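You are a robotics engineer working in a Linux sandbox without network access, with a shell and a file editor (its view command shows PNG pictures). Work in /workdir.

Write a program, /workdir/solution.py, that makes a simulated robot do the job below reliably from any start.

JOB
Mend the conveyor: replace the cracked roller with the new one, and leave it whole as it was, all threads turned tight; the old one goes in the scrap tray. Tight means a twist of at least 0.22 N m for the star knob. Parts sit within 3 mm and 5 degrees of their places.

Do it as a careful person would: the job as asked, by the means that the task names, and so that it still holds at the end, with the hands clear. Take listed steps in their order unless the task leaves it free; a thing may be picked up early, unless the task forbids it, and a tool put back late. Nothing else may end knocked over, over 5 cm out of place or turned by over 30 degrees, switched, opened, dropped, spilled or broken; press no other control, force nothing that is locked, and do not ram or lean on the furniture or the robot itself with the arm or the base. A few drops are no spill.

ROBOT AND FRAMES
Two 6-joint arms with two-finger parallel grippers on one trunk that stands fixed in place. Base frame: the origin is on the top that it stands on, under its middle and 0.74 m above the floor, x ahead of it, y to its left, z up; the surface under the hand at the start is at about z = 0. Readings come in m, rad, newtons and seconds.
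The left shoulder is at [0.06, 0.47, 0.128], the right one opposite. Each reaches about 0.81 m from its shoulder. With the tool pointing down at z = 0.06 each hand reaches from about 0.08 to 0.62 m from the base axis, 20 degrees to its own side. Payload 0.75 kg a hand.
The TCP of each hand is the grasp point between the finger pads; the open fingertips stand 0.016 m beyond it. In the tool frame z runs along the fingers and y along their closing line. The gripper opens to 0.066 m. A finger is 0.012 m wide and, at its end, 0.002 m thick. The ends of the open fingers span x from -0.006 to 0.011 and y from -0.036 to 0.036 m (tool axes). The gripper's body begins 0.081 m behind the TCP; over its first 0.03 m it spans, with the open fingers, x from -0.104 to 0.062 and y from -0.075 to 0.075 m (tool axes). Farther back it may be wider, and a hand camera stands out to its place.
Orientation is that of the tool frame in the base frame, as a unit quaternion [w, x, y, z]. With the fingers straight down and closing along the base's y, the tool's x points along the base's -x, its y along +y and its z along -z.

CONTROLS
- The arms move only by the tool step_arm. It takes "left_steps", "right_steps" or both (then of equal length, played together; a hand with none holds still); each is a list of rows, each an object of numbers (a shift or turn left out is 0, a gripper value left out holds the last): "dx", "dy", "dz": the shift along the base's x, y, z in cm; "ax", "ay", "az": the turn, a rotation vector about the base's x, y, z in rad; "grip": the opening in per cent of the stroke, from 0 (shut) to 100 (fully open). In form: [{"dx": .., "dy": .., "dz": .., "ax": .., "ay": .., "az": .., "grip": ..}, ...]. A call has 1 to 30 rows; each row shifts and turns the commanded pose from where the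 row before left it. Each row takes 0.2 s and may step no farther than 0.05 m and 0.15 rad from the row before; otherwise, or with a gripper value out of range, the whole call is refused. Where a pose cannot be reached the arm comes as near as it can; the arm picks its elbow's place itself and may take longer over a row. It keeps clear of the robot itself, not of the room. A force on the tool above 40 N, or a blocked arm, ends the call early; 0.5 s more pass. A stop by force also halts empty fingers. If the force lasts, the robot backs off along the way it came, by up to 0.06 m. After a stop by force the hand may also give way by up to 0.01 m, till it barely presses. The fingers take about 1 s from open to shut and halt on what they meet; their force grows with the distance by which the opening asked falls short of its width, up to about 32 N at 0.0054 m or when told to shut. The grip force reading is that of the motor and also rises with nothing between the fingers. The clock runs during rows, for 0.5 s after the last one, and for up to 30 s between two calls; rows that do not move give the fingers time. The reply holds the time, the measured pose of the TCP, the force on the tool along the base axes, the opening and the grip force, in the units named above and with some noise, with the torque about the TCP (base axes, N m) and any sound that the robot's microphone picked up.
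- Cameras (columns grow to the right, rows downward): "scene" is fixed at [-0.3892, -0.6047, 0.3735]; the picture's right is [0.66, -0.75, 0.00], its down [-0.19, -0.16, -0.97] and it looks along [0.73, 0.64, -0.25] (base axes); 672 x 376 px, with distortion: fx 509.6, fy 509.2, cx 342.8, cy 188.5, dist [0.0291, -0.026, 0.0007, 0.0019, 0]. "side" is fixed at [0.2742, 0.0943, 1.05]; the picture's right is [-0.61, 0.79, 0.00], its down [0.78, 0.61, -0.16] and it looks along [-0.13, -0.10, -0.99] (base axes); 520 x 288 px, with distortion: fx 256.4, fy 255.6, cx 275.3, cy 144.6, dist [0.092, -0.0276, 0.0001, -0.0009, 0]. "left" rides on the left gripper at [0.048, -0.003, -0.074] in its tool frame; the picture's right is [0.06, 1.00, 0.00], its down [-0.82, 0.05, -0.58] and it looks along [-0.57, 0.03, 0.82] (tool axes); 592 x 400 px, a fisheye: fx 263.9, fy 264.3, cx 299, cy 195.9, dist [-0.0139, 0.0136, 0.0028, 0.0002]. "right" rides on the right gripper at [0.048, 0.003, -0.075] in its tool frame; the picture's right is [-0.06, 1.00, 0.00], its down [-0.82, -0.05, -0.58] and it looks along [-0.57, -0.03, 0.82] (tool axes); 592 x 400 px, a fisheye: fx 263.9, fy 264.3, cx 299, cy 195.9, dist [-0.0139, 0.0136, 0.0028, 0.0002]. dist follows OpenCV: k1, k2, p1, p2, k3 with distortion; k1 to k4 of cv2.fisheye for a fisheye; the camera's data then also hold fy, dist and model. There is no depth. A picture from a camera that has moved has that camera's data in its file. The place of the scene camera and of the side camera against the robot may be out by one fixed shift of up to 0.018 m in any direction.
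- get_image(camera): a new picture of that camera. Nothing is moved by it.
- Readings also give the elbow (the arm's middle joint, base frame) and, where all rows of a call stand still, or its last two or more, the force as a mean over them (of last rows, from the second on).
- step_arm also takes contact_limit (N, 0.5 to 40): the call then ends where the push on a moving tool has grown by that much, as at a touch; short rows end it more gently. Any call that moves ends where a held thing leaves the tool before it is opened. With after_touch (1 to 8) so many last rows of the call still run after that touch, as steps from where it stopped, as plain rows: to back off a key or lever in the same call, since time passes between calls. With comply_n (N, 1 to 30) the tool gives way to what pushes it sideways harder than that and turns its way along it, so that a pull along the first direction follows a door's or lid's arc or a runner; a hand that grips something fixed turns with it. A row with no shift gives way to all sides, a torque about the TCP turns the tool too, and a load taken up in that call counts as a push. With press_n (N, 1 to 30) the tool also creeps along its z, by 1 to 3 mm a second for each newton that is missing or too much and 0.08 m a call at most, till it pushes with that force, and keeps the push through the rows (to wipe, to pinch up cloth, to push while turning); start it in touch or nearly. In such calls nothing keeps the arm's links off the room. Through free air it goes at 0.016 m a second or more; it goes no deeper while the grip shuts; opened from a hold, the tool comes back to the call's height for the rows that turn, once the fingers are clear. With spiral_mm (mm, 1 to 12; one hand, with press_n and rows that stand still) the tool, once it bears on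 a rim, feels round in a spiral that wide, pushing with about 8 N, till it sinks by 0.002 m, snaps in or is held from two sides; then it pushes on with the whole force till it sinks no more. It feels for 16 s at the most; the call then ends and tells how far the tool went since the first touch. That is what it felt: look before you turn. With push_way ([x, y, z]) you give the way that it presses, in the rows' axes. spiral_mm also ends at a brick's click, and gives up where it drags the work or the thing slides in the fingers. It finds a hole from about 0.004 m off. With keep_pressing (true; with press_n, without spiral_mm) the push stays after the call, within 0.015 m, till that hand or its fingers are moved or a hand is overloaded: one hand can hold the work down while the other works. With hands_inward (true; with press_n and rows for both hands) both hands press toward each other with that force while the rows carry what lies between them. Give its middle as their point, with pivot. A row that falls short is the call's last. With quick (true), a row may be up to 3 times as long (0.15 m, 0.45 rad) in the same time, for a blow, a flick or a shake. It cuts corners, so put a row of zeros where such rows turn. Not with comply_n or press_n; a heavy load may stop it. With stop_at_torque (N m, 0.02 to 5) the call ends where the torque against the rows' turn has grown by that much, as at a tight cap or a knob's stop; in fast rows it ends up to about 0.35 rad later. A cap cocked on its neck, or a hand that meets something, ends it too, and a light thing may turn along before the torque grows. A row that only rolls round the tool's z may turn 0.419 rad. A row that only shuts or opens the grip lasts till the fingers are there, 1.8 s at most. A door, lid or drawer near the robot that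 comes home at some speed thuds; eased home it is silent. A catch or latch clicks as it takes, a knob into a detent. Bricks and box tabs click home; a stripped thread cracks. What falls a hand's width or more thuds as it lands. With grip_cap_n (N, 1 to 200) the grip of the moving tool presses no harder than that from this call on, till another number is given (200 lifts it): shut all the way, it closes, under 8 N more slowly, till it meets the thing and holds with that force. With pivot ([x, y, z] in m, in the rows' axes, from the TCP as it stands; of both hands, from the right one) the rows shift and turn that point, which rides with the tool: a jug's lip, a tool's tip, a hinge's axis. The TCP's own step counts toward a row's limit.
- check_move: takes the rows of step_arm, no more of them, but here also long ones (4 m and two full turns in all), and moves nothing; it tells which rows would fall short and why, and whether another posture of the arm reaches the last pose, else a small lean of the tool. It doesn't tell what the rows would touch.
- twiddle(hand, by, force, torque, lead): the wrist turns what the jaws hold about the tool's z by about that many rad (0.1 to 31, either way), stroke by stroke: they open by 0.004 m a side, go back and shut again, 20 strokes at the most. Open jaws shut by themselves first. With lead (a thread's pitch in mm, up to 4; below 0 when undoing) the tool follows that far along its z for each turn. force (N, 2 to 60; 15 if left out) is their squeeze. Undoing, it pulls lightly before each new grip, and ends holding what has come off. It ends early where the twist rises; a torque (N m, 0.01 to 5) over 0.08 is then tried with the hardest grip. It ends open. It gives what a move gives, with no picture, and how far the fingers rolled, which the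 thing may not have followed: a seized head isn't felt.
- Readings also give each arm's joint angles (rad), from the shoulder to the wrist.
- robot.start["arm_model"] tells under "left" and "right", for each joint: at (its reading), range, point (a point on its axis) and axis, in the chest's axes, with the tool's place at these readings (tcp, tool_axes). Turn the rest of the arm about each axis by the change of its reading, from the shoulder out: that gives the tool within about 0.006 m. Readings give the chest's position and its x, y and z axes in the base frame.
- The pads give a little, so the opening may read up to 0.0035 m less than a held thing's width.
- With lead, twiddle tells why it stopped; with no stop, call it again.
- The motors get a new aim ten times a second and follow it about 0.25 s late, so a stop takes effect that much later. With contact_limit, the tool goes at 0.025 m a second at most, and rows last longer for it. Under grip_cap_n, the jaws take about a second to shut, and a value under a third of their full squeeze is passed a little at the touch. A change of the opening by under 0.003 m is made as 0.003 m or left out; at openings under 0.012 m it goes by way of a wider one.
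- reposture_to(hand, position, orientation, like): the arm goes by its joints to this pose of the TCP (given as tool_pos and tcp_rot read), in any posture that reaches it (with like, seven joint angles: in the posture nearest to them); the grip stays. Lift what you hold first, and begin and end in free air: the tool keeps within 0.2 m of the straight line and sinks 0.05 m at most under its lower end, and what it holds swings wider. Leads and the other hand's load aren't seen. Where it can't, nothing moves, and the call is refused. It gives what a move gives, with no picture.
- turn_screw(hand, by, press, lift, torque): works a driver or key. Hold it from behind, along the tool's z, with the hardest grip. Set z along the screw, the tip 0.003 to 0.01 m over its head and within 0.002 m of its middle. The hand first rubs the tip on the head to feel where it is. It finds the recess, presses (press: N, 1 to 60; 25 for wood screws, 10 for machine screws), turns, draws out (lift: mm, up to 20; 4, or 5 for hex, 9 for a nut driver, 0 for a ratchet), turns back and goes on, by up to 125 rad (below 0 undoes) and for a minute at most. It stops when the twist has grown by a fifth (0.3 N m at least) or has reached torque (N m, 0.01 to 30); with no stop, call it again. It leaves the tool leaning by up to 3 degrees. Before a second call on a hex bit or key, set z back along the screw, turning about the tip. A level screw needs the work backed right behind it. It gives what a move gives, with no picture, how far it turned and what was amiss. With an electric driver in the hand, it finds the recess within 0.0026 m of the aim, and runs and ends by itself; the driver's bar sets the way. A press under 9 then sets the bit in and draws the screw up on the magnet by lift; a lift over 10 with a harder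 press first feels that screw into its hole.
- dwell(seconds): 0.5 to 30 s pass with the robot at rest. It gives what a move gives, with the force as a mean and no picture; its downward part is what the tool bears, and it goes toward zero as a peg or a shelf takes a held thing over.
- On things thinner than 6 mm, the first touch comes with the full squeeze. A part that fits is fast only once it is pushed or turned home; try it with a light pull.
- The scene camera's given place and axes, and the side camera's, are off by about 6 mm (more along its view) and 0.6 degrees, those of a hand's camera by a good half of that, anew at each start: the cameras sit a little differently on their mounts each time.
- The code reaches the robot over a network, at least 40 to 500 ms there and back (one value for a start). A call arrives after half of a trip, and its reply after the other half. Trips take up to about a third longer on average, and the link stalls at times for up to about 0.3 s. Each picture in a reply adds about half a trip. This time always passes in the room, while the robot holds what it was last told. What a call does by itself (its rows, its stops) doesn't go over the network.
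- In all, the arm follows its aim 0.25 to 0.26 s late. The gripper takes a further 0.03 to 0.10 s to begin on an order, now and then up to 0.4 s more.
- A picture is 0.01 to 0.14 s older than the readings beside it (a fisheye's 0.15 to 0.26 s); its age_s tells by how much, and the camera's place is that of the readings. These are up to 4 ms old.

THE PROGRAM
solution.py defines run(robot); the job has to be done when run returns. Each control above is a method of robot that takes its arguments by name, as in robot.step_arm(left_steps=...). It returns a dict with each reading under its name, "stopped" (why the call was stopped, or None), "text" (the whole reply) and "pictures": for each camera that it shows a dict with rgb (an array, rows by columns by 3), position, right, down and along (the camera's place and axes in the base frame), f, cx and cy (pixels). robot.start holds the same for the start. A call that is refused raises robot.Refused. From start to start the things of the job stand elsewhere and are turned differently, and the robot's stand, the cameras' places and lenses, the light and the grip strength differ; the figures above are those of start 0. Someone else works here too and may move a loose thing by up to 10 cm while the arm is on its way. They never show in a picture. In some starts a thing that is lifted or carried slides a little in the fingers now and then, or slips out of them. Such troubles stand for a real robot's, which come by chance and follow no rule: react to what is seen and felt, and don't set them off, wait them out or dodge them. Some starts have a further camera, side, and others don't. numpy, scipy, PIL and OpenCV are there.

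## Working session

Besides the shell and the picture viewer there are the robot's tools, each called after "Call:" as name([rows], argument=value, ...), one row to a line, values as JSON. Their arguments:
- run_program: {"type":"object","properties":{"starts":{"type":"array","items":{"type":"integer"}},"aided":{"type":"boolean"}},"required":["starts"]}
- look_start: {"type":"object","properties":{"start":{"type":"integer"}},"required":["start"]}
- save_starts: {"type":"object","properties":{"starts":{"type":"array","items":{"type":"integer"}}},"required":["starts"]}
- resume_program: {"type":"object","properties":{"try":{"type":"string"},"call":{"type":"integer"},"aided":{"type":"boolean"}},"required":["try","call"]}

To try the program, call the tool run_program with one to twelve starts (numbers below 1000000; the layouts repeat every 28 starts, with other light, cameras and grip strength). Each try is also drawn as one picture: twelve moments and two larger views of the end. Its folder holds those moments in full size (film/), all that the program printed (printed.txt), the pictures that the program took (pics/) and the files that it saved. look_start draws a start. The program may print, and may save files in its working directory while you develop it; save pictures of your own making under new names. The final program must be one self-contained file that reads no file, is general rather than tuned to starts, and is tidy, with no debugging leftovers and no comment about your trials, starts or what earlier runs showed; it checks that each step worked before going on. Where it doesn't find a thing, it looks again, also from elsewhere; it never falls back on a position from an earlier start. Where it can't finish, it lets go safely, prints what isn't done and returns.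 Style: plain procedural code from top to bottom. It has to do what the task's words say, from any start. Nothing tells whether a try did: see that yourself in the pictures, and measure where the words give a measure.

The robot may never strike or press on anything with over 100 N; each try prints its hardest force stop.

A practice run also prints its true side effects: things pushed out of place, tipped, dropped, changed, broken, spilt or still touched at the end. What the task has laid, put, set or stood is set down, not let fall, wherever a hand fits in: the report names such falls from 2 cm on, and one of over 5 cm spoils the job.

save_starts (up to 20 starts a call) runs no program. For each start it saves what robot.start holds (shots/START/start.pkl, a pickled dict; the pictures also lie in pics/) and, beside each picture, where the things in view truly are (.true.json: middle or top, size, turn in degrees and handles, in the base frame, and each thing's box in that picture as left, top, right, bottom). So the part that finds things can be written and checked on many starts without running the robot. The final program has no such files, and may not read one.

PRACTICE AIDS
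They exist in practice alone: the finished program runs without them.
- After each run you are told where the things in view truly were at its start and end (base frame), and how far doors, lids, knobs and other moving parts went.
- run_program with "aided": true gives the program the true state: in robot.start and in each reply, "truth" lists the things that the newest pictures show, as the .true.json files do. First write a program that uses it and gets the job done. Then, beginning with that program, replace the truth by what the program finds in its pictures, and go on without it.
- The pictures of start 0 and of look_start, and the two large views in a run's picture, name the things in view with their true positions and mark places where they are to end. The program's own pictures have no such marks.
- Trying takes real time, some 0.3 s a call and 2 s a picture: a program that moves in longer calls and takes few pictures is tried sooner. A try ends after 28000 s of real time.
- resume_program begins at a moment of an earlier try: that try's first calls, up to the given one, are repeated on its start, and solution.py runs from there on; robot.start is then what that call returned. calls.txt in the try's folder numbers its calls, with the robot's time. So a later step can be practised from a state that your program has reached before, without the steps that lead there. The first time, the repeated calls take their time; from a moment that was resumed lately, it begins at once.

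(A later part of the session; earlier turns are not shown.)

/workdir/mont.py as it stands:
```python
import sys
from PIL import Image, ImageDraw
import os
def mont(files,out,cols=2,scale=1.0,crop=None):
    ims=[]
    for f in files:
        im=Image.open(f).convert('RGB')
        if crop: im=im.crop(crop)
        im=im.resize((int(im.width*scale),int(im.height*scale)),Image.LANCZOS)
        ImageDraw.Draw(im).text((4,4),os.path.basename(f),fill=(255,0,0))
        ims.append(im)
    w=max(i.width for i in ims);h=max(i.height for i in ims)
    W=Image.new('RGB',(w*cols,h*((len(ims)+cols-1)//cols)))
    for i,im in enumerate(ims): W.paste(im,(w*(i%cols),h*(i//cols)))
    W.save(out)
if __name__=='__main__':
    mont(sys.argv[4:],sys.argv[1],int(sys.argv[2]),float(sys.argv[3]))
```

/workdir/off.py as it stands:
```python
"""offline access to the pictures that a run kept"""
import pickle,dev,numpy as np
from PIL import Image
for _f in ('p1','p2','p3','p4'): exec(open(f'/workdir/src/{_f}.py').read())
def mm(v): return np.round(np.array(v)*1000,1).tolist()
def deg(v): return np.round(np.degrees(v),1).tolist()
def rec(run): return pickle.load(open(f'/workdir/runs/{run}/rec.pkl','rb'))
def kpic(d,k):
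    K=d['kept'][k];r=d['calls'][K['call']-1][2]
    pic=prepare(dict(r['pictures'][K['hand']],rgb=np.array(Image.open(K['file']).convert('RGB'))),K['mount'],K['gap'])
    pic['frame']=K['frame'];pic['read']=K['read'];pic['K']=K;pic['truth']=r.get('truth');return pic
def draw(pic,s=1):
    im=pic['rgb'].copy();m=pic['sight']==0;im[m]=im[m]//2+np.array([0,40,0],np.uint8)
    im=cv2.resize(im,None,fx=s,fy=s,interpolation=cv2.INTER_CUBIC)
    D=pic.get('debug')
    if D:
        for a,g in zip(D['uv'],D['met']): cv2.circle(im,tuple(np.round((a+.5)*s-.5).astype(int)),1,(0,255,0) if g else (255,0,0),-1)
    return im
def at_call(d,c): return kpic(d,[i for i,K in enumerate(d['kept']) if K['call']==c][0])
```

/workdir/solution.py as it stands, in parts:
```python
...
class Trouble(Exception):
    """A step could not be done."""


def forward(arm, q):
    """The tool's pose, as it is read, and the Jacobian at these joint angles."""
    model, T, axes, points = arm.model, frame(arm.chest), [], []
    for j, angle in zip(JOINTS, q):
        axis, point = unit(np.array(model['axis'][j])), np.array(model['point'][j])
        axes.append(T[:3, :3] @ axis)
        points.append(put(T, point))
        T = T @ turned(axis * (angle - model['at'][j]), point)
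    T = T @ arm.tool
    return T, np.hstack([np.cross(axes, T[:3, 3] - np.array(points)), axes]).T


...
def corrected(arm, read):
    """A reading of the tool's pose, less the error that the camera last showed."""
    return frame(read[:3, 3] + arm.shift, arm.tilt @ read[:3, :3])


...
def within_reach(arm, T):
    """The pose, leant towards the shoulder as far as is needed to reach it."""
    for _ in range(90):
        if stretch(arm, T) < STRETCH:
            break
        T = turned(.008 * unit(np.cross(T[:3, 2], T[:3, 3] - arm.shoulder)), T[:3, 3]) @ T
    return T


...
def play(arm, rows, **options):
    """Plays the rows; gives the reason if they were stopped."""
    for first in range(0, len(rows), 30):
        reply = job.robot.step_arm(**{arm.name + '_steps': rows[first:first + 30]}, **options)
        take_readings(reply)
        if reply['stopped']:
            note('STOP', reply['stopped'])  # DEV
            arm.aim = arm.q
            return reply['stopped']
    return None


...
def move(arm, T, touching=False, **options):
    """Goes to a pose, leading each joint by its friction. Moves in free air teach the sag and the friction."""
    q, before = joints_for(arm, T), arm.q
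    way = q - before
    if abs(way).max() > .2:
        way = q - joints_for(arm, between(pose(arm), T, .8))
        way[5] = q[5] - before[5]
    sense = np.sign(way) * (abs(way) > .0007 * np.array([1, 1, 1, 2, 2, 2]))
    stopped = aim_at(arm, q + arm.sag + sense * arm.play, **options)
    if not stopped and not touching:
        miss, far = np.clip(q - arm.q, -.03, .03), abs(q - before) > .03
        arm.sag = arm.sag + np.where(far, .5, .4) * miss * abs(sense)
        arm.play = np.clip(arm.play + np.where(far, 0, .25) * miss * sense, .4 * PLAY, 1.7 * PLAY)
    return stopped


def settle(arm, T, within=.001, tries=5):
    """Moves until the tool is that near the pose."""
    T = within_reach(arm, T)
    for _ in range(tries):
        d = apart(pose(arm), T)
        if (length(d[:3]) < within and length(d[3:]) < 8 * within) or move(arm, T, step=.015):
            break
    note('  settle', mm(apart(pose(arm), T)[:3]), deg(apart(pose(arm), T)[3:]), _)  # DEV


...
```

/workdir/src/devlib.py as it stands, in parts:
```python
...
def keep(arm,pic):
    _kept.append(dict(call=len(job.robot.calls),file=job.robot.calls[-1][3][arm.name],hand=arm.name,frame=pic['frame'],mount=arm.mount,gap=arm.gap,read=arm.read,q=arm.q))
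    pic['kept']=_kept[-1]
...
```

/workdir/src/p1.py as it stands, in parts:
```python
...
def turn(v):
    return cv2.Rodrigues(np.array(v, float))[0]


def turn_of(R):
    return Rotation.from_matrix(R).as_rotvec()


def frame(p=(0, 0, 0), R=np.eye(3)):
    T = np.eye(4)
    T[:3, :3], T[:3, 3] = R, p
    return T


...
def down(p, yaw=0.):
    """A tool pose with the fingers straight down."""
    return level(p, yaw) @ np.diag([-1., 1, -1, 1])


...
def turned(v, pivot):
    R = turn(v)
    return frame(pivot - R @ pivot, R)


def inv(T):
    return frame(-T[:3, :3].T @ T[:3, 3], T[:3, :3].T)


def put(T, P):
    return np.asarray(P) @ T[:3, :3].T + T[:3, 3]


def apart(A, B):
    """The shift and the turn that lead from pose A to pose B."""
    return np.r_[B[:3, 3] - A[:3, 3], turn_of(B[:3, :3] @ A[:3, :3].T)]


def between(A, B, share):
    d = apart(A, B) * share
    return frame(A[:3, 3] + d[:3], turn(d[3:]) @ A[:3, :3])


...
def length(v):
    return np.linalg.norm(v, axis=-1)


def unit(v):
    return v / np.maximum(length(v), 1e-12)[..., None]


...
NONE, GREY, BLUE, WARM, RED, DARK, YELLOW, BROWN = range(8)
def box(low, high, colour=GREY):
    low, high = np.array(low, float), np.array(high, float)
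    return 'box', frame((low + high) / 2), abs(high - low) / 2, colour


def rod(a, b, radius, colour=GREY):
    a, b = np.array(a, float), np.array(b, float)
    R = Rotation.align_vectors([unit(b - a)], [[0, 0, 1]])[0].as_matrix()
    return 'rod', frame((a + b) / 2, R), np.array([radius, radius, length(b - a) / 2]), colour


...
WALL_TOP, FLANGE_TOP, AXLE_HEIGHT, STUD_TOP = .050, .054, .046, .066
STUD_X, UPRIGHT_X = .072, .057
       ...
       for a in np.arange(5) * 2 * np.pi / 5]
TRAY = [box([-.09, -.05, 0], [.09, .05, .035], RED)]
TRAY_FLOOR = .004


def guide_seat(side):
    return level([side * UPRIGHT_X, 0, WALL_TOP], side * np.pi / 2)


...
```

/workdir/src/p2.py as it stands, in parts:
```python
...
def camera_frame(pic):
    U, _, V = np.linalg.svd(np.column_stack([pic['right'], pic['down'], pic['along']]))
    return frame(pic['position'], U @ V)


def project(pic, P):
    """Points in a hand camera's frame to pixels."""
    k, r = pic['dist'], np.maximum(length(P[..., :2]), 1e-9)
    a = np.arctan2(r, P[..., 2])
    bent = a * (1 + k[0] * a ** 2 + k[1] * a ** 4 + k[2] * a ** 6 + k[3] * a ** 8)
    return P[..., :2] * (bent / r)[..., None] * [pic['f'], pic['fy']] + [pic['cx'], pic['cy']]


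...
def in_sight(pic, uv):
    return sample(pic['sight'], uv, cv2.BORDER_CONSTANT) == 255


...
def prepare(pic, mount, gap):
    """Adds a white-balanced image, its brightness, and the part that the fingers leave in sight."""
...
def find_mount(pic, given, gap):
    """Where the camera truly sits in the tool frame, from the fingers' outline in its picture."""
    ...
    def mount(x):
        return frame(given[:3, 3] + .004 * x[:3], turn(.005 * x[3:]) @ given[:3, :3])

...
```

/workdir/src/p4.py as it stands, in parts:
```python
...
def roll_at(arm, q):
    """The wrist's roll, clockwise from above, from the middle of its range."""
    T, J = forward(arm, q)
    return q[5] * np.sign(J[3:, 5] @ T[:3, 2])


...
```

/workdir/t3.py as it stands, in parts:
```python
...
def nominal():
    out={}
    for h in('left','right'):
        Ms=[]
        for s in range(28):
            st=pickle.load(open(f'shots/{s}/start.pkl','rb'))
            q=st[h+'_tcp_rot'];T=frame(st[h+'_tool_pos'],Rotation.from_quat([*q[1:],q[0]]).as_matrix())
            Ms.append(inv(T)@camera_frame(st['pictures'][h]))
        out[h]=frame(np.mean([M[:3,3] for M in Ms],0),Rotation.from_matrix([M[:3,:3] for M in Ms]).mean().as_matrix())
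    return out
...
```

```bash
cd /workdir && grep -E "settled|above" runs/018_start*/o.txt | cut -c1-150; python3 - <<'E'
import pickle,glob,collections,re
c=collections.Counter()
for f in glob.glob('runs/*/rec.pkl'):
    d=pickle.load(open(f,'rb'))
    for n,kw,r,_ in d['calls']:
        if isinstance(r,str): c['REF '+re.sub(r'[\d.]+','#',r)[:200]]+=1
        elif r.get('stopped'): c[re.sub(r'[\d.]+','#',r['stopped'])[:260]]+=1
for k,v in c.items(): print(v,k)
d=pickle.load(open('runs/017_start0/rec.pkl','rb'))
print(d['start']['arm_model']['left']);print(d['start']['arm_model']['right']['axis'][6],d['start']['arm_model']['right']['tool_axes'])
print(d['calls'][30][2]['text'][:1500])
E
grep -h "stop" runs/01[0-5]*/o.txt runs/01[0-5]*/printed.txt 2>/dev/null | cut -c1-220 | sed 's/[0-9.]\+/#/g' | sort | uniq -c | sort -rn | head
```

```text
runs/018_start0/o.txt:4 6.0 above aim-q [  4 -23  10  -2  -8   4] sag [  1 -15   9   0  -2   1] play [ 2 13  8  4  4  2] [352.5, -16.7, 205.9] 1.0 [-4
runs/018_start0/o.txt:9 11.4 settled aim-q [  0  -5 -20   0   5   1] sag [  1 -24 -10   2   1   1] play [ 2 18  6  3  4  2] [349.3, -20.9, 166.4] 1.0 
runs/018_start0/o.txt:25 49.9 above aim-q [  2 -31  -3   1   1   8] sag [  0 -17  -8   0   3   4] play [ 2 18  6  2  4  2] [158.4, -20.0, 223.2] 1.35 
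runs/018_start0/o.txt:29 54.8 settled aim-q [  0 -35  -6   1  -1   1] sag [  0 -21  -7   0   2   2] play [ 2 14  6  2  4  2] [160.0, -20.4, 170.4] 1.3
runs/018_start0/o.txt:45 93.9 above aim-q [  1 -20   8  -3 -13  -3] sag [ -1 -12  -4   0  -4  -2] play [ 2 15  6  2  4  2] [48.9, -198.9, 158.1] 1.61 
runs/018_start0/o.txt:50 99.5 settled aim-q [ -1  -8 -12   3  -1  -6] sag [-3 -9 -5  0 -4 -4] play [ 3 12  6  2  4  3] [50.0, -200.1, 100.0] 1.6 [ 1.4
runs/018_start13/o.txt:4 5.6 above aim-q [  5 -10  -8  -1  -5   2] sag [  1 -12   0   0  -1   0] play [ 2 13  8  4  4  2] [351.9, -19.2, 207.3] 1.0 [-
runs/018_start13/o.txt:9 10.8 settled aim-q [  1 -17 -17  -2  10   0] sag [  1 -18 -11   0   4   0] play [ 3 17  3  3  2  2] [350.2, -20.1, 165.7] 1.0
runs/018_start13/o.txt:25 49.4 above aim-q [  1 -24 -15   1   6   7] sag [  0 -11 -14   0   5   3] play [ 3 17  3  2  2  2] [158.0, -20.5, 221.5] 1.35
runs/018_start13/o.txt:28 53.3 settled aim-q [  5 -32  -3  -1   0   5] sag [  1 -17  -7   0   2   3] play [ 3 15  4  2  2  1] [160.4, -20.3, 169.9] 1.
runs/018_start13/o.txt:44 92.2 above aim-q [  2 -15  -1  -1  -4   4] sag [ 0 -9 -8  1  0  3] play [ 2 15  4  2  2  1] [49.4, -199.7, 156.1] 1.61 [0.6 
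runs/018_start13/o.txt:45 94.0 settled aim-q [ 0  3 -1 -1 -7  3] sag [  0 -10  -7   1  -2   3] play [ 2 15  4  2  2  1] [49.8, -200.0, 100.0] 1.61 [0.
runs/018_start9/o.txt:4 6.4 above aim-q [  0 -10  -7  -1  -4   2] sag [ -1 -11   0   0  -4   0] play [ 2 13  8  4  4  2] [348.8, -18.7, 208.0] 1.0 [-5
runs/018_start9/o.txt:8 10.9 settled aim-q [ -1 -15  -2   1  -4   0] sag [ -1 -15  -8   0  -1   0] play [ 2 15  7  4  3  2] [350.2, -20.1, 169.4] 1.0 
runs/018_start9/o.txt:24 49.4 above aim-q [  0 -37   5   2  -6   6] sag [ -2 -19 -10  -1   5   3] play [ 3 15  7  3  3  2] [158.9, -18.8, 222.6] 1.35 
runs/018_start9/o.txt:27 53.0 settled aim-q [  3 -34   0  -1  -5   1] sag [  0 -19  -8   0   1   3] play [ 3 14  8  2  4  2] [159.8, -20.0, 169.3] 1.3
runs/018_start9/o.txt:43 92.0 above aim-q [  2 -13   0   5  -7  -3] sag [ 0 -9 -8  0 -1 -1] play [ 3 14  8  2  4  2] [50.5, -201.1, 155.0] 1.61 [0.2 4
runs/018_start9/o.txt:46 95.7 settled aim-q [  6  -2   4   2 -10   1] sag [  3 -11  -5   1  -4   1] play [ 2 11  8  2  4  1] [50.5, -199.5, 99.3] 1.6 
25 stopped in row # (right hand): the arm was blocked (hand on something outside); the commanded pose is now the measured one
1 stopped in row # (right hand): the torque grew by the amount asked; the commanded pose is now the measured one
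1 the grip shut on nothing
2 the jaws are shut, and hold nothing
5 stopped in row # (right hand): the force on the tool passed its limit at # N (the readings are from after the stop); the commanded pose is now the measured one
1 stopped in row # (right hand): the force on the tool passed its limit at # N (the readings are from after the stop) (hand on the other arm); the commanded pose is now the measured one
{'at': [0.90967, 0.31346, 0.0, 1.09362, 0.0, 1.75179, 0.90408], 'range': [[-3.05433, 3.05433], [-1.81514, 1.22173], [0.0, 0.0], [0.03491, 3.10669], [-3.05433, 3.05433], [-1.8326, 2.19911], [-3.05433, 3.05433]], 'point': [[0.06, 0.47, -0.048], [0.06, 0.47, 0.0], [0.06, 0.47, 0.0], [0.1516, 0.3523, 0.2671], [0.2727, 0.1965, 0.2997], [0.3333, 0.1186, 0.316], [0.3322, 0.1201, 0.2112]], 'axis': [[0.0, 0.0, -1.0], [0.7893, 0.614, 0.0], [0.0, 0.0, 0.0], [0.7893, 0.614, 0.0], [-0.6058, 0.7787, -0.163], [0.7893, 0.614, 0.0], [0.0105, -0.0136, 0.9999]], 'slides': [False, False, False, False, False, False, False], 'tcp': [0.3313, 0.1214, 0.1162], 'tool_axes': [[-0.9999, 0.0048, 0.0098], [0.0049, 0.9999, 0.0136], [-0.0097, 0.0136, -0.9999]]}
[-0.0092, -0.0103, -0.9999] [[-1.0, -0.0031, 0.0085], [-0.0032, 0.9999, -0.0103], [-0.0084, -0.0103, -0.9999]]
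time: 52.3
left_tool_pos: [0.2532, 0.3784, 0.2411]
left_tcp_rot: [0.001, 0.001, 1.0, -0.002]
left_contact_force: [-0.6, 0.7, -0.6]
left_ft_torque: [-0.01, -0.02, -0.01]
left_finger_gap: 0.0661
left_grasp_force: 0.1
left_joint angles: [0.442, -0.482, 0.0, 1.988, 0.002, 1.634, 0.44]
left_elbow: [-0.018, 0.5069, 0.4211]
right_tool_pos: [0.1625, -0.0287, 0.1039]
right_tcp_rot: [0.004, 0.665, 0.746, -0.023]
right_contact_force: [0.7, 6.0, 0.3]
right_ft_torque: [0.13, -0.01, -0.01]
right_finger_gap: 0.0457
right_grasp_force: 0.0
right_joint angles: [1.337, 0.401, 0.0, 1.431, 0.014, 1.353, 2.787]
right_elbow: [0.0999, -0.3029, 0.381]
right joints allow a turn about the tool's z of: [0.175, -5.76]
chest position: [-0.0001, 0.0001, 0.1281]
chest axes: [[1.0, 0.0, 0.0], [0.0, 1.0, 0.0], [0.0, 0.0, 1.0]]
     12 # # STOP stopped in row # (right hand): the arm was blocked (hand on something outside); the commanded pose is now the measured one
      1 stops so far: #
      1 # # STOP stopped in row # (right hand): the torque grew by the amount asked; the commanded pose is now the measured one
```

View /workdir/shots/11/pics/000_scene.png

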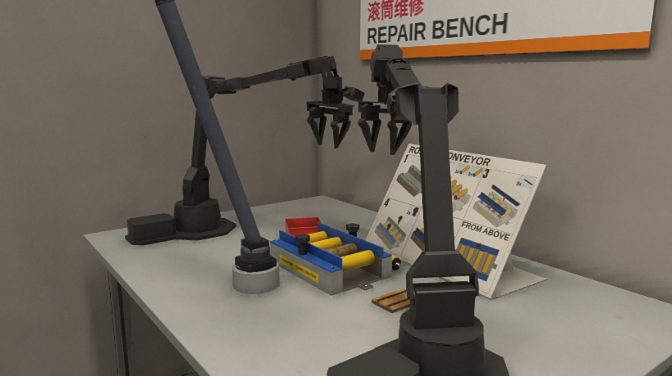

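```bash
cd /workdir && python3 - <<'E'
import json
for s in (11,2,10,12,25,5):
    for c in ('scene','side'):
        d=json.load(open(f'shots/{s}/pics/000_{c}.true.json'))
        t=[t for t in d['things'] if t['name'] in('leaflet',)]
        if t: print(s,t[0]);break
import collections
z=collections.Counter()
for s in range(28):
    for c in ('scene','side','right'):
        try:d=json.load(open(f'shots/{s}/pics/000_{c}.true.json'))
        except: continue
        for t in d['things']:
            if t['name']=='new roller': z[t['centre'][2]]+=1
print(z)
E
ls runs/016_start11/pics runs/016_start11/film | head -40; python3 mont.py v/m.png 3 0.85 $(ls runs/016_start11/pics/*_right.png | tail -3) $(ls runs/016_start2/pics/*_right.png | tail -3)
```

```text
11 {'name': 'leaflet', 'centre': [0.446, -0.151, 0.133], 'size': [0.42, 0.193, 0.265], 'yaw': -93.0, 'tilt': 0, 'foot_top_z': [0.0, 0.265], 'box': [366, 143, 547, 300]}
2 {'name': 'leaflet', 'centre': [0.535, -0.214, 0.133], 'size': [0.42, 0.193, 0.265], 'yaw': -96.0, 'tilt': 0, 'foot_top_z': [0.0, 0.265], 'box': [383, 115, 661, 328]}
10 {'name': 'leaflet', 'centre': [0.59, -0.107, 0.133], 'size': [0.42, 0.193, 0.265], 'yaw': -87.0, 'tilt': 0, 'foot_top_z': [0.0, 0.265], 'box': [392, 127, 680, 373]}
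12 {'name': 'leaflet', 'centre': [0.632, -0.198, 0.133], 'size': [0.42, 0.193, 0.265], 'yaw': -91.0, 'tilt': 0, 'foot_top_z': [0.0, 0.265], 'box': [395, 99, 669, 334]}
25 {'name': 'leaflet', 'centre': [0.559, -0.132, 0.133], 'size': [0.42, 0.193, 0.265], 'yaw': -96.0, 'tilt': 0, 'foot_top_z': [0.0, 0.265], 'box': [400, 100, 641, 302]}
5 {'name': 'leaflet', 'centre': [0.43, -0.23, 0.133], 'size': [0.42, 0.193, 0.265], 'yaw': -91.0, 'tilt': 0, 'foot_top_z': [0.0, 0.265], 'box': [367, 154, 550, 319]}
Counter({0.016: 84})
runs/016_start11/film:
00_0s.png
01_0s.png
02_6s.png
03_6s.png
04_6s.png
05_12s.png
06_12s.png
07_19s.png
08_19s.png
09_19s.png
10_22s.png
11_22s.png

runs/016_start11/pics:
000_left.json
000_left.png
000_right.json
000_right.png
000_scene.json
000_scene.png
000_side.json
000_side.png
003_right.json
003_right.png
006_right.json
006_right.png
008_right.json
008_right.png
012_left.json
012_left.png
014_left.json
014_left.png
017_left.json
017_left.png
```

View /workdir/v/m.png

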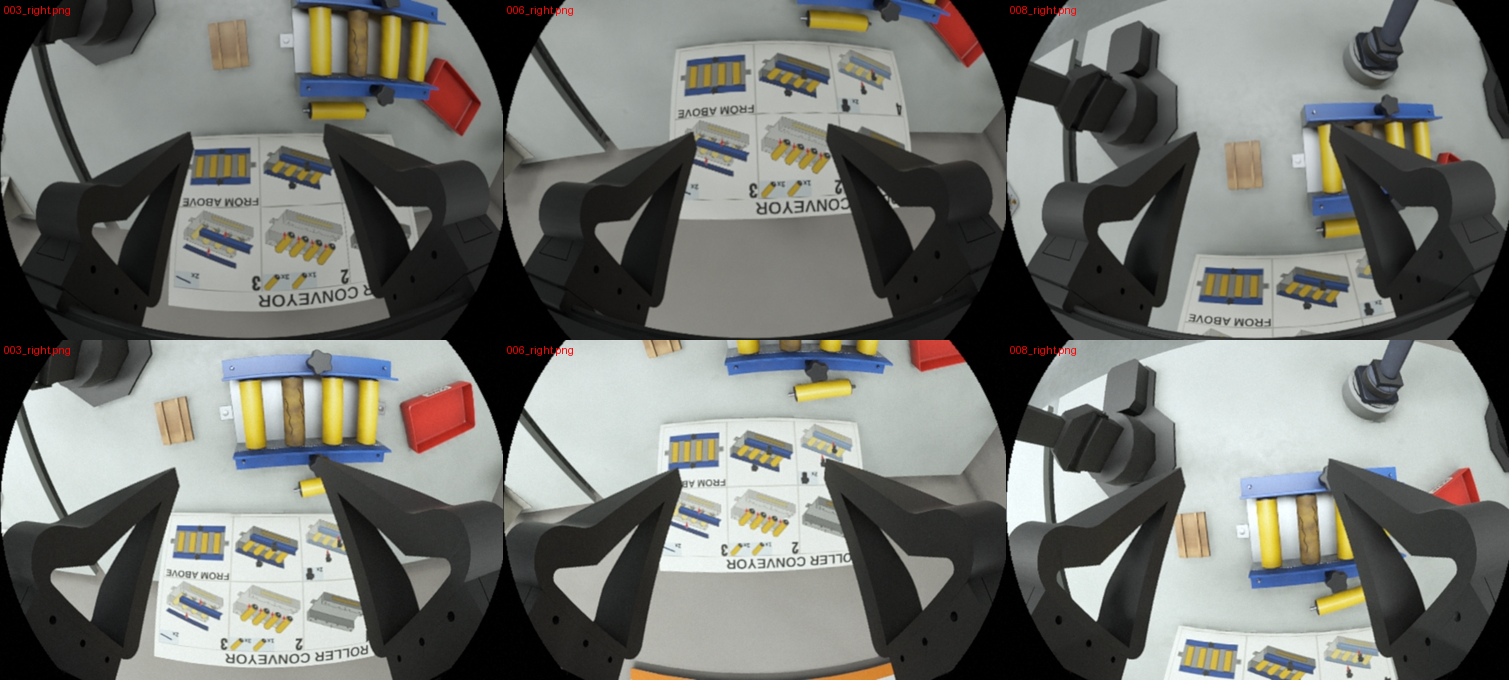

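```bash
cd /workdir && mkdir -p old && cp -r src old/src_017 && python3 - <<'E'
import re
p=open('src/p1.py').read()
p=p.replace('''FRAME = [box([s * .055, -.125, 0], [s * .085, .125, WALL_TOP]) for s in (-1, 1)] \\
    + [box([-.055, -.155, 0], [.055, .155, .004])]
# A guide: origin under the middle of its upright, x along it, the flange towards -y.
GUIDE = [box([-.125, -.028, 0], [.125, .002, .004], BLUE), box([-.125, -.002, 0], [.125, .002, .026], BLUE)]
''','''FRAME = [box([s * .055, -.125, 0], [s * .085, .125, WALL_TOP]) for s in (-1, 1)] \\
    + [rod([s * STUD_X, 0, WALL_TOP], [s * STUD_X, 0, STUD_TOP], .003) for s in (-1, 1)] \\
    + [box([-.055, -.155, 0], [.055, .155, .004])]
# A guide: origin under the middle of its upright, x along it, the flange towards -y. The rods are the stud's hole.
GUIDE = [box([-.125, -.028, 0], [.125, .002, .004], BLUE), box([-.125, -.002, 0], [.125, .002, .026], BLUE),
         rod([0, -.015, .003], [0, -.015, .004], .0035, BLUE), rod([0, -.015, .003], [0, -.015, .00402], .0035)]
''')
p=p.replace('''TRAY = [box([-.09, -.05, 0], [.09, .05, .035], RED)]
TRAY_FLOOR = .004
''','''TRAY_FLOOR = .004
TRAY = [box([-.09, -.05, 0], [.09, .05, TRAY_FLOOR], RED)] \\
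    + [box([s * .087, -.05, 0], [s * .09, .05, .035], RED) for s in (-1, 1)] \\
    + [box([-.09, s * .047, 0], [.09, s * .05, .035], RED) for s in (-1, 1)]
CRADLE = [box([-.04, -.03, 0], [.04, .03, .005], BROWN), box([-.04, -.02, 0], [.04, .02, .011], BROWN)]
''')
open('src/p1.py','w').write(p)
E
cat > src/p3.py <<'E'

# ---------------------------------------------------------------- the arms

HANDS = {'left': 1, 'right': -1}
JOINTS = [0, 1, 3, 4, 5, 6]
# First guesses, refined by every move: how far each joint hangs below its aim, and how far friction holds it back.
SAG = np.array([0, -14., -7., 0, 0, 0]) / 1000
PLAY = np.array([2.5, 14., 7., 3., 4., 2.]) / 1000
OPEN, WRIST_BACK, STRETCH, ROLL_RANGE = .066, .2, .598, 3.

job = SimpleNamespace()


class Trouble(Exception):
    """A step could not be done."""


def forward(arm, q):
    """The tool's pose, as it is read, and the Jacobian at these joint angles."""
    model, T, axes, points = arm.model, frame(arm.chest), [], []
    for j, angle in zip(JOINTS, q):
        axis, point = unit(np.array(model['axis'][j])), np.array(model['point'][j])
        axes.append(T[:3, :3] @ axis)
        points.append(put(T, point))
        T = T @ turned(axis * (angle - model['at'][j]), point)
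    T = T @ arm.tool
    return T, np.hstack([np.cross(axes, T[:3, 3] - np.array(points)), axes]).T


def take_readings(reply):
    for arm in job.arms.values():
        q = np.array(reply[arm.name + '_joint angles'])[JOINTS]
        T, J = forward(arm, q)
        miss = np.array(reply[arm.name + '_tool_pos']) - T[:3, 3]
        arm.q = q + np.linalg.lstsq(np.vstack([5 * J[:3], np.eye(6)]), np.r_[5 * miss, np.zeros(6)], rcond=None)[0]
        arm.read = forward(arm, arm.q)[0]
        arm.gap = reply[arm.name + '_finger_gap']
        arm.force = np.array(reply[arm.name + '_contact_force'])
        arm.twist = -np.array(reply[arm.name + '_ft_torque']) @ arm.read[:3, 2]
    job.reply = reply  # DEV


def corrected(arm, read):
    """A reading of the tool's pose, less the error that the camera last showed."""
    return frame(read[:3, 3] + arm.shift, turn(arm.tilt) @ read[:3, :3])


def pose(arm):
    return corrected(arm, arm.read)


def as_read(arm, T):
    return frame(T[:3, 3] - arm.shift, turn(-arm.tilt) @ T[:3, :3])


def roll(arm):
    """The wrist's roll, clockwise from above, from the middle of its range."""
    return arm.q[5] * arm.roll_sense


def stretch(arm, T):
    return length(put(as_read(arm, T), [0, 0, -WRIST_BACK]) - arm.shoulder)


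def within_reach(arm, T):
    """The pose, leant towards the shoulder as far as is needed to reach it."""
    for _ in range(90):
        if stretch(arm, T) < STRETCH:
            break
        T = turned(.008 * unit(np.cross(T[:3, 2], T[:3, 3] - arm.shoulder)), T[:3, 3]) @ T
    return T


def joints_for(arm, T):
    want, q = as_read(arm, within_reach(arm, T)), arm.q
    d = apart(arm.read, want)
    n = 1 + int(max(length(d[:3]) / .03, length(d[3:]) / .2))
    for share in np.minimum(np.arange(1, n + 4) / n, 1):
        F, J = forward(arm, q)
        q = q + np.linalg.solve(J.T @ J + 1e-6 * np.eye(6), J.T @ apart(F, between(arm.read, want, share)))
    q[5] = np.clip((q[5] + np.pi) % (2 * np.pi) - np.pi, -ROLL_RANGE, ROLL_RANGE)
    return q


def sync(arm):
    """Makes the commanded pose a known one where the arm rests; at the start and at a stop the robot sets its own."""
    arm.aim = np.clip(arm.q + arm.sag, *arm.limits)
    T = forward(arm, arm.aim)[0]
    try:
        take_readings(job.robot.reposture_to(
            hand=arm.name, position=T[:3, 3].tolist(), like=np.insert(arm.q, 2, 0).tolist(),
            orientation=np.roll(Rotation.from_matrix(T[:3, :3]).as_quat(), 1).tolist()))
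    except job.robot.Refused as refusal:
        note('SYNC REFUSED', refusal)  # DEV
        pass


def play(arm, rows, **options):
    """Plays the rows; gives the reason if they were stopped."""
    for first in range(0, len(rows), 30):
        reply = job.robot.step_arm(**{arm.name + '_steps': rows[first:first + 30]}, **options)
        take_readings(reply)
        if reply['stopped']:
            note('STOP', reply['stopped'][:110], arm.force, round(arm.twist, 2))  # DEV
            sync(arm)
            return reply['stopped']
    return None


def row(d):
    return dict(zip(('dx', 'dy', 'dz', 'ax', 'ay', 'az'), map(float, np.r_[100 * d[:3], d[3:]])))


def grip_row(gap):
    return {'grip': float(np.clip(gap / OPEN * 100, 0, 100))}


def roll_rows(arm, to, step=.41):
    """Rows that roll the wrist to this angle."""
    angle = np.clip(to, -ROLL_RANGE, ROLL_RANGE) - arm.aim[5] * arm.roll_sense
    n = 1 + int(abs(angle) / step)
    arm.aim = arm.aim + np.eye(6)[5] * angle * arm.roll_sense
    return [row(np.r_[0, 0, 0, forward(arm, arm.aim)[0][:3, 2] * angle / n])] * n


def rows_to(arm, aim, step=.035):
    """Rows that take the commanded pose along a straight line to that of these joint angles."""
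    aim = np.clip(aim, *arm.limits)
    A, B = forward(arm, arm.aim)[0], forward(arm, aim)[0]
    swing = max(abs(aim - arm.aim).max(), length(apart(A, B)[3:]))
    n = 1 + int(max(length(B[:3, 3] - A[:3, 3]) / step, swing / min(.13, 6 * step)))
    while True:
        way = [frame(A[:3, 3] + s * (B[:3, 3] - A[:3, 3]), forward(arm, arm.aim + s * (aim - arm.aim))[0][:3, :3])
               for s in np.linspace(0, 1, n + 1)]
        steps = [apart(a, b) for a, b in zip(way, way[1:])]
        if max(length(d[3:]) for d in steps) < .145:
            break
        n += 1
    arm.aim = aim
    return [row(d) for d in steps]


def relax_rows(arm, lift=0.):
    """Rows that put the aim where the arm is, so that it neither presses nor creeps."""
    return rows_to(arm, arm.q + arm.sag + np.linalg.lstsq(forward(arm, arm.q)[1], np.eye(6)[2] * lift, rcond=.01)[0])


def move(arm, T, step=.035, free=.05, **options):
    """Goes to a pose, leading each joint by its friction.

    A miss smaller than free is taken to be due to the arm and not to a touch, and refines the sag and the friction.
    """
    q, before = joints_for(arm, T), arm.q
    way = q - before
    if abs(way).max() > .2:
        way = q - joints_for(arm, between(pose(arm), T, .8))
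        way[5] = q[5] - before[5]
    sense = np.sign(way) * (abs(way) > .0007 * np.array([1, 1, 1, 2, 2, 2]))
    stopped = play(arm, rows_to(arm, q + arm.sag + sense * arm.play, step) + [row(np.zeros(6))], **options)
    if not stopped and length(pose(arm)[:3, 3] - T[:3, 3]) < free:
        miss, far = np.clip(q - arm.q, -.03, .03), abs(q - before) > .03
        arm.sag = np.clip(arm.sag + np.where(far, .5, .4) * miss * abs(sense), SAG - .03, SAG + .03)
        arm.play = np.clip(arm.play + np.where(far, 0, .25) * miss * sense, .4 * PLAY, 1.7 * PLAY)
    return stopped


def settle(arm, T, within, tries=5, free=.05):
    """Moves until the tool is that near the pose."""
    T = within_reach(arm, T)
    for _ in range(tries):
        d = apart(pose(arm), T)
        if (length(d[:3]) < within and length(d[3:]) < 8 * within) or move(arm, T, .015, free):
            break
    note('  settle', mm(apart(pose(arm), T)[:3]), deg(apart(pose(arm), T)[3:]), _)  # DEV


def jaws(arm, gap):
    if abs(gap - arm.gap) > .001:
        play(arm, [grip_row(gap)])


def picture(arm):
    pic = prepare(job.robot.get_image(camera=arm.name)['pictures'][arm.name], arm.mount, arm.gap)
    pic['frame'], pic['read'] = pose(arm) @ arm.mount, arm.read
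    keep(arm, pic)  # DEV
    return pic


def set_up(robot):
    job.robot, job.arms, start = robot, {}, robot.start
    for name, side in HANDS.items():
        model, chest = start['arm_model'][name], np.array(start['chest position'])
        sense = np.sign(np.dot(model['axis'][6], model['tool_axes'][2]))
        z, wrist = sense * unit(np.array(model['axis'][6])), np.array(model['point'][6])
        y = unit(np.cross(z, model['tool_axes'][0]))
        job.arms[name] = SimpleNamespace(
            name=name, side=side, model=model, chest=chest, shoulder=chest + model['point'][1], roll_sense=sense,
            tool=frame(wrist + z * (z @ (model['tcp'] - wrist)), np.column_stack([np.cross(y, z), y, z])),
            limits=(np.array(model['range'])[JOINTS] + [.01, -.01]).T, shift=np.zeros(3), tilt=np.zeros(3),
            sag=SAG, play=PLAY)
    take_readings(start)
    for arm in job.arms.values():
        pic = start['pictures'][arm.name]
        arm.given = inv(arm.read) @ camera_frame(pic)
        arm.mount, arm.mount_share = find_mount(pic, arm.given, arm.gap)
        note('mount', arm.name, mm(arm.mount[:3, 3]), round(arm.mount_share, 2))  # DEV
E
grep -h "^0 0.0 mount" runs/01[67]*/o.txt | awk '{print $NF}' | cut -c1-4 | sort -n | tr '\n' ' '; cat > t13.py <<'E'
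exec(open('off.py').read())
def note(*a): pass
import glob
sh=[]
for s in range(28):
    st=pickle.load(open(f'shots/{s}/start.pkl','rb'))
    set_up(SimpleNamespace(start=st))
    sh+= [(round(a.mount_share,2),s,a.name,mm(a.mount[:3,3]-a.given[:3,3]),deg(turn_of(a.mount[:3,:3]@a.given[:3,:3].T))) for a in job.arms.values()]
for x in sorted(sh)[:8]: print(x)
a=job.arms['right']
pic=prepare(st['pictures']['right'],a.mount,.0034)
for off in(-.018,-.012,-.006,0,.006,.012,.018):
    H=down([0,0,.029],0)@frame([off,0,0])
    ang=np.linspace(0,6.28,24)
    P=put(inv(a.mount)@inv(H),np.c_[.0045*np.cos(ang),-.015+.0045*np.sin(ang),.004+0*ang])
    print(off,in_sight(pic,project(pic,P)).mean(),np.ptp(project(pic,P),axis=0).round(1))
E
python3 t13.py
```

```text
0.86 0.86 0.91 0.91 0.91 0.91 0.91 0.94 0.96 0.96 0.96 0.96 0.96 0.98 0.98 0.98 0.98 0.98 0.98 0.98 0.98 0.98 0.98 0.98 1.0 1.0 1.0 1.0 1.0 1.0 1.0 1.0 (np.float64(0.84), 20, 'left', [2.6, 1.1, -4.3], [-0.3, 0.2, -0.2])
(np.float64(0.84), 23, 'right', [-1.5, 0.9, 5.0], [-0.1, -0.2, 0.2])
(np.float64(0.86), 7, 'right', [-3.8, 0.2, 1.6], [0.4, -0.1, 0.3])
(np.float64(0.88), 24, 'right', [3.0, -0.5, -5.7], [-0.1, -0.0, -0.1])
(np.float64(0.9), 25, 'left', [-1.5, 3.0, 3.4], [-0.4, 0.2, -0.0])
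(np.float64(0.91), 1, 'left', [-0.7, -0.7, -4.3], [-0.3, 0.3, -0.2])
(np.float64(0.91), 3, 'right', [-5.7, -2.4, 2.8], [0.0, 0.2, -0.0])
(np.float64(0.91), 4, 'left', [-5.8, -3.0, 5.4], [-0.2, -0.0, -0.2])
-0.018 1.0 [22.1 21.1]
-0.012 1.0 [21.7 20.4]
-0.006 0.7083333333333334 [21.2 19.6]
0 0.2916666666666667 [20.7 18.8]
0.006 0.0 [20.2 18. ]
0.012 0.0 [19.7 17.1]
0.018 0.0 [19.2 16.2]
```

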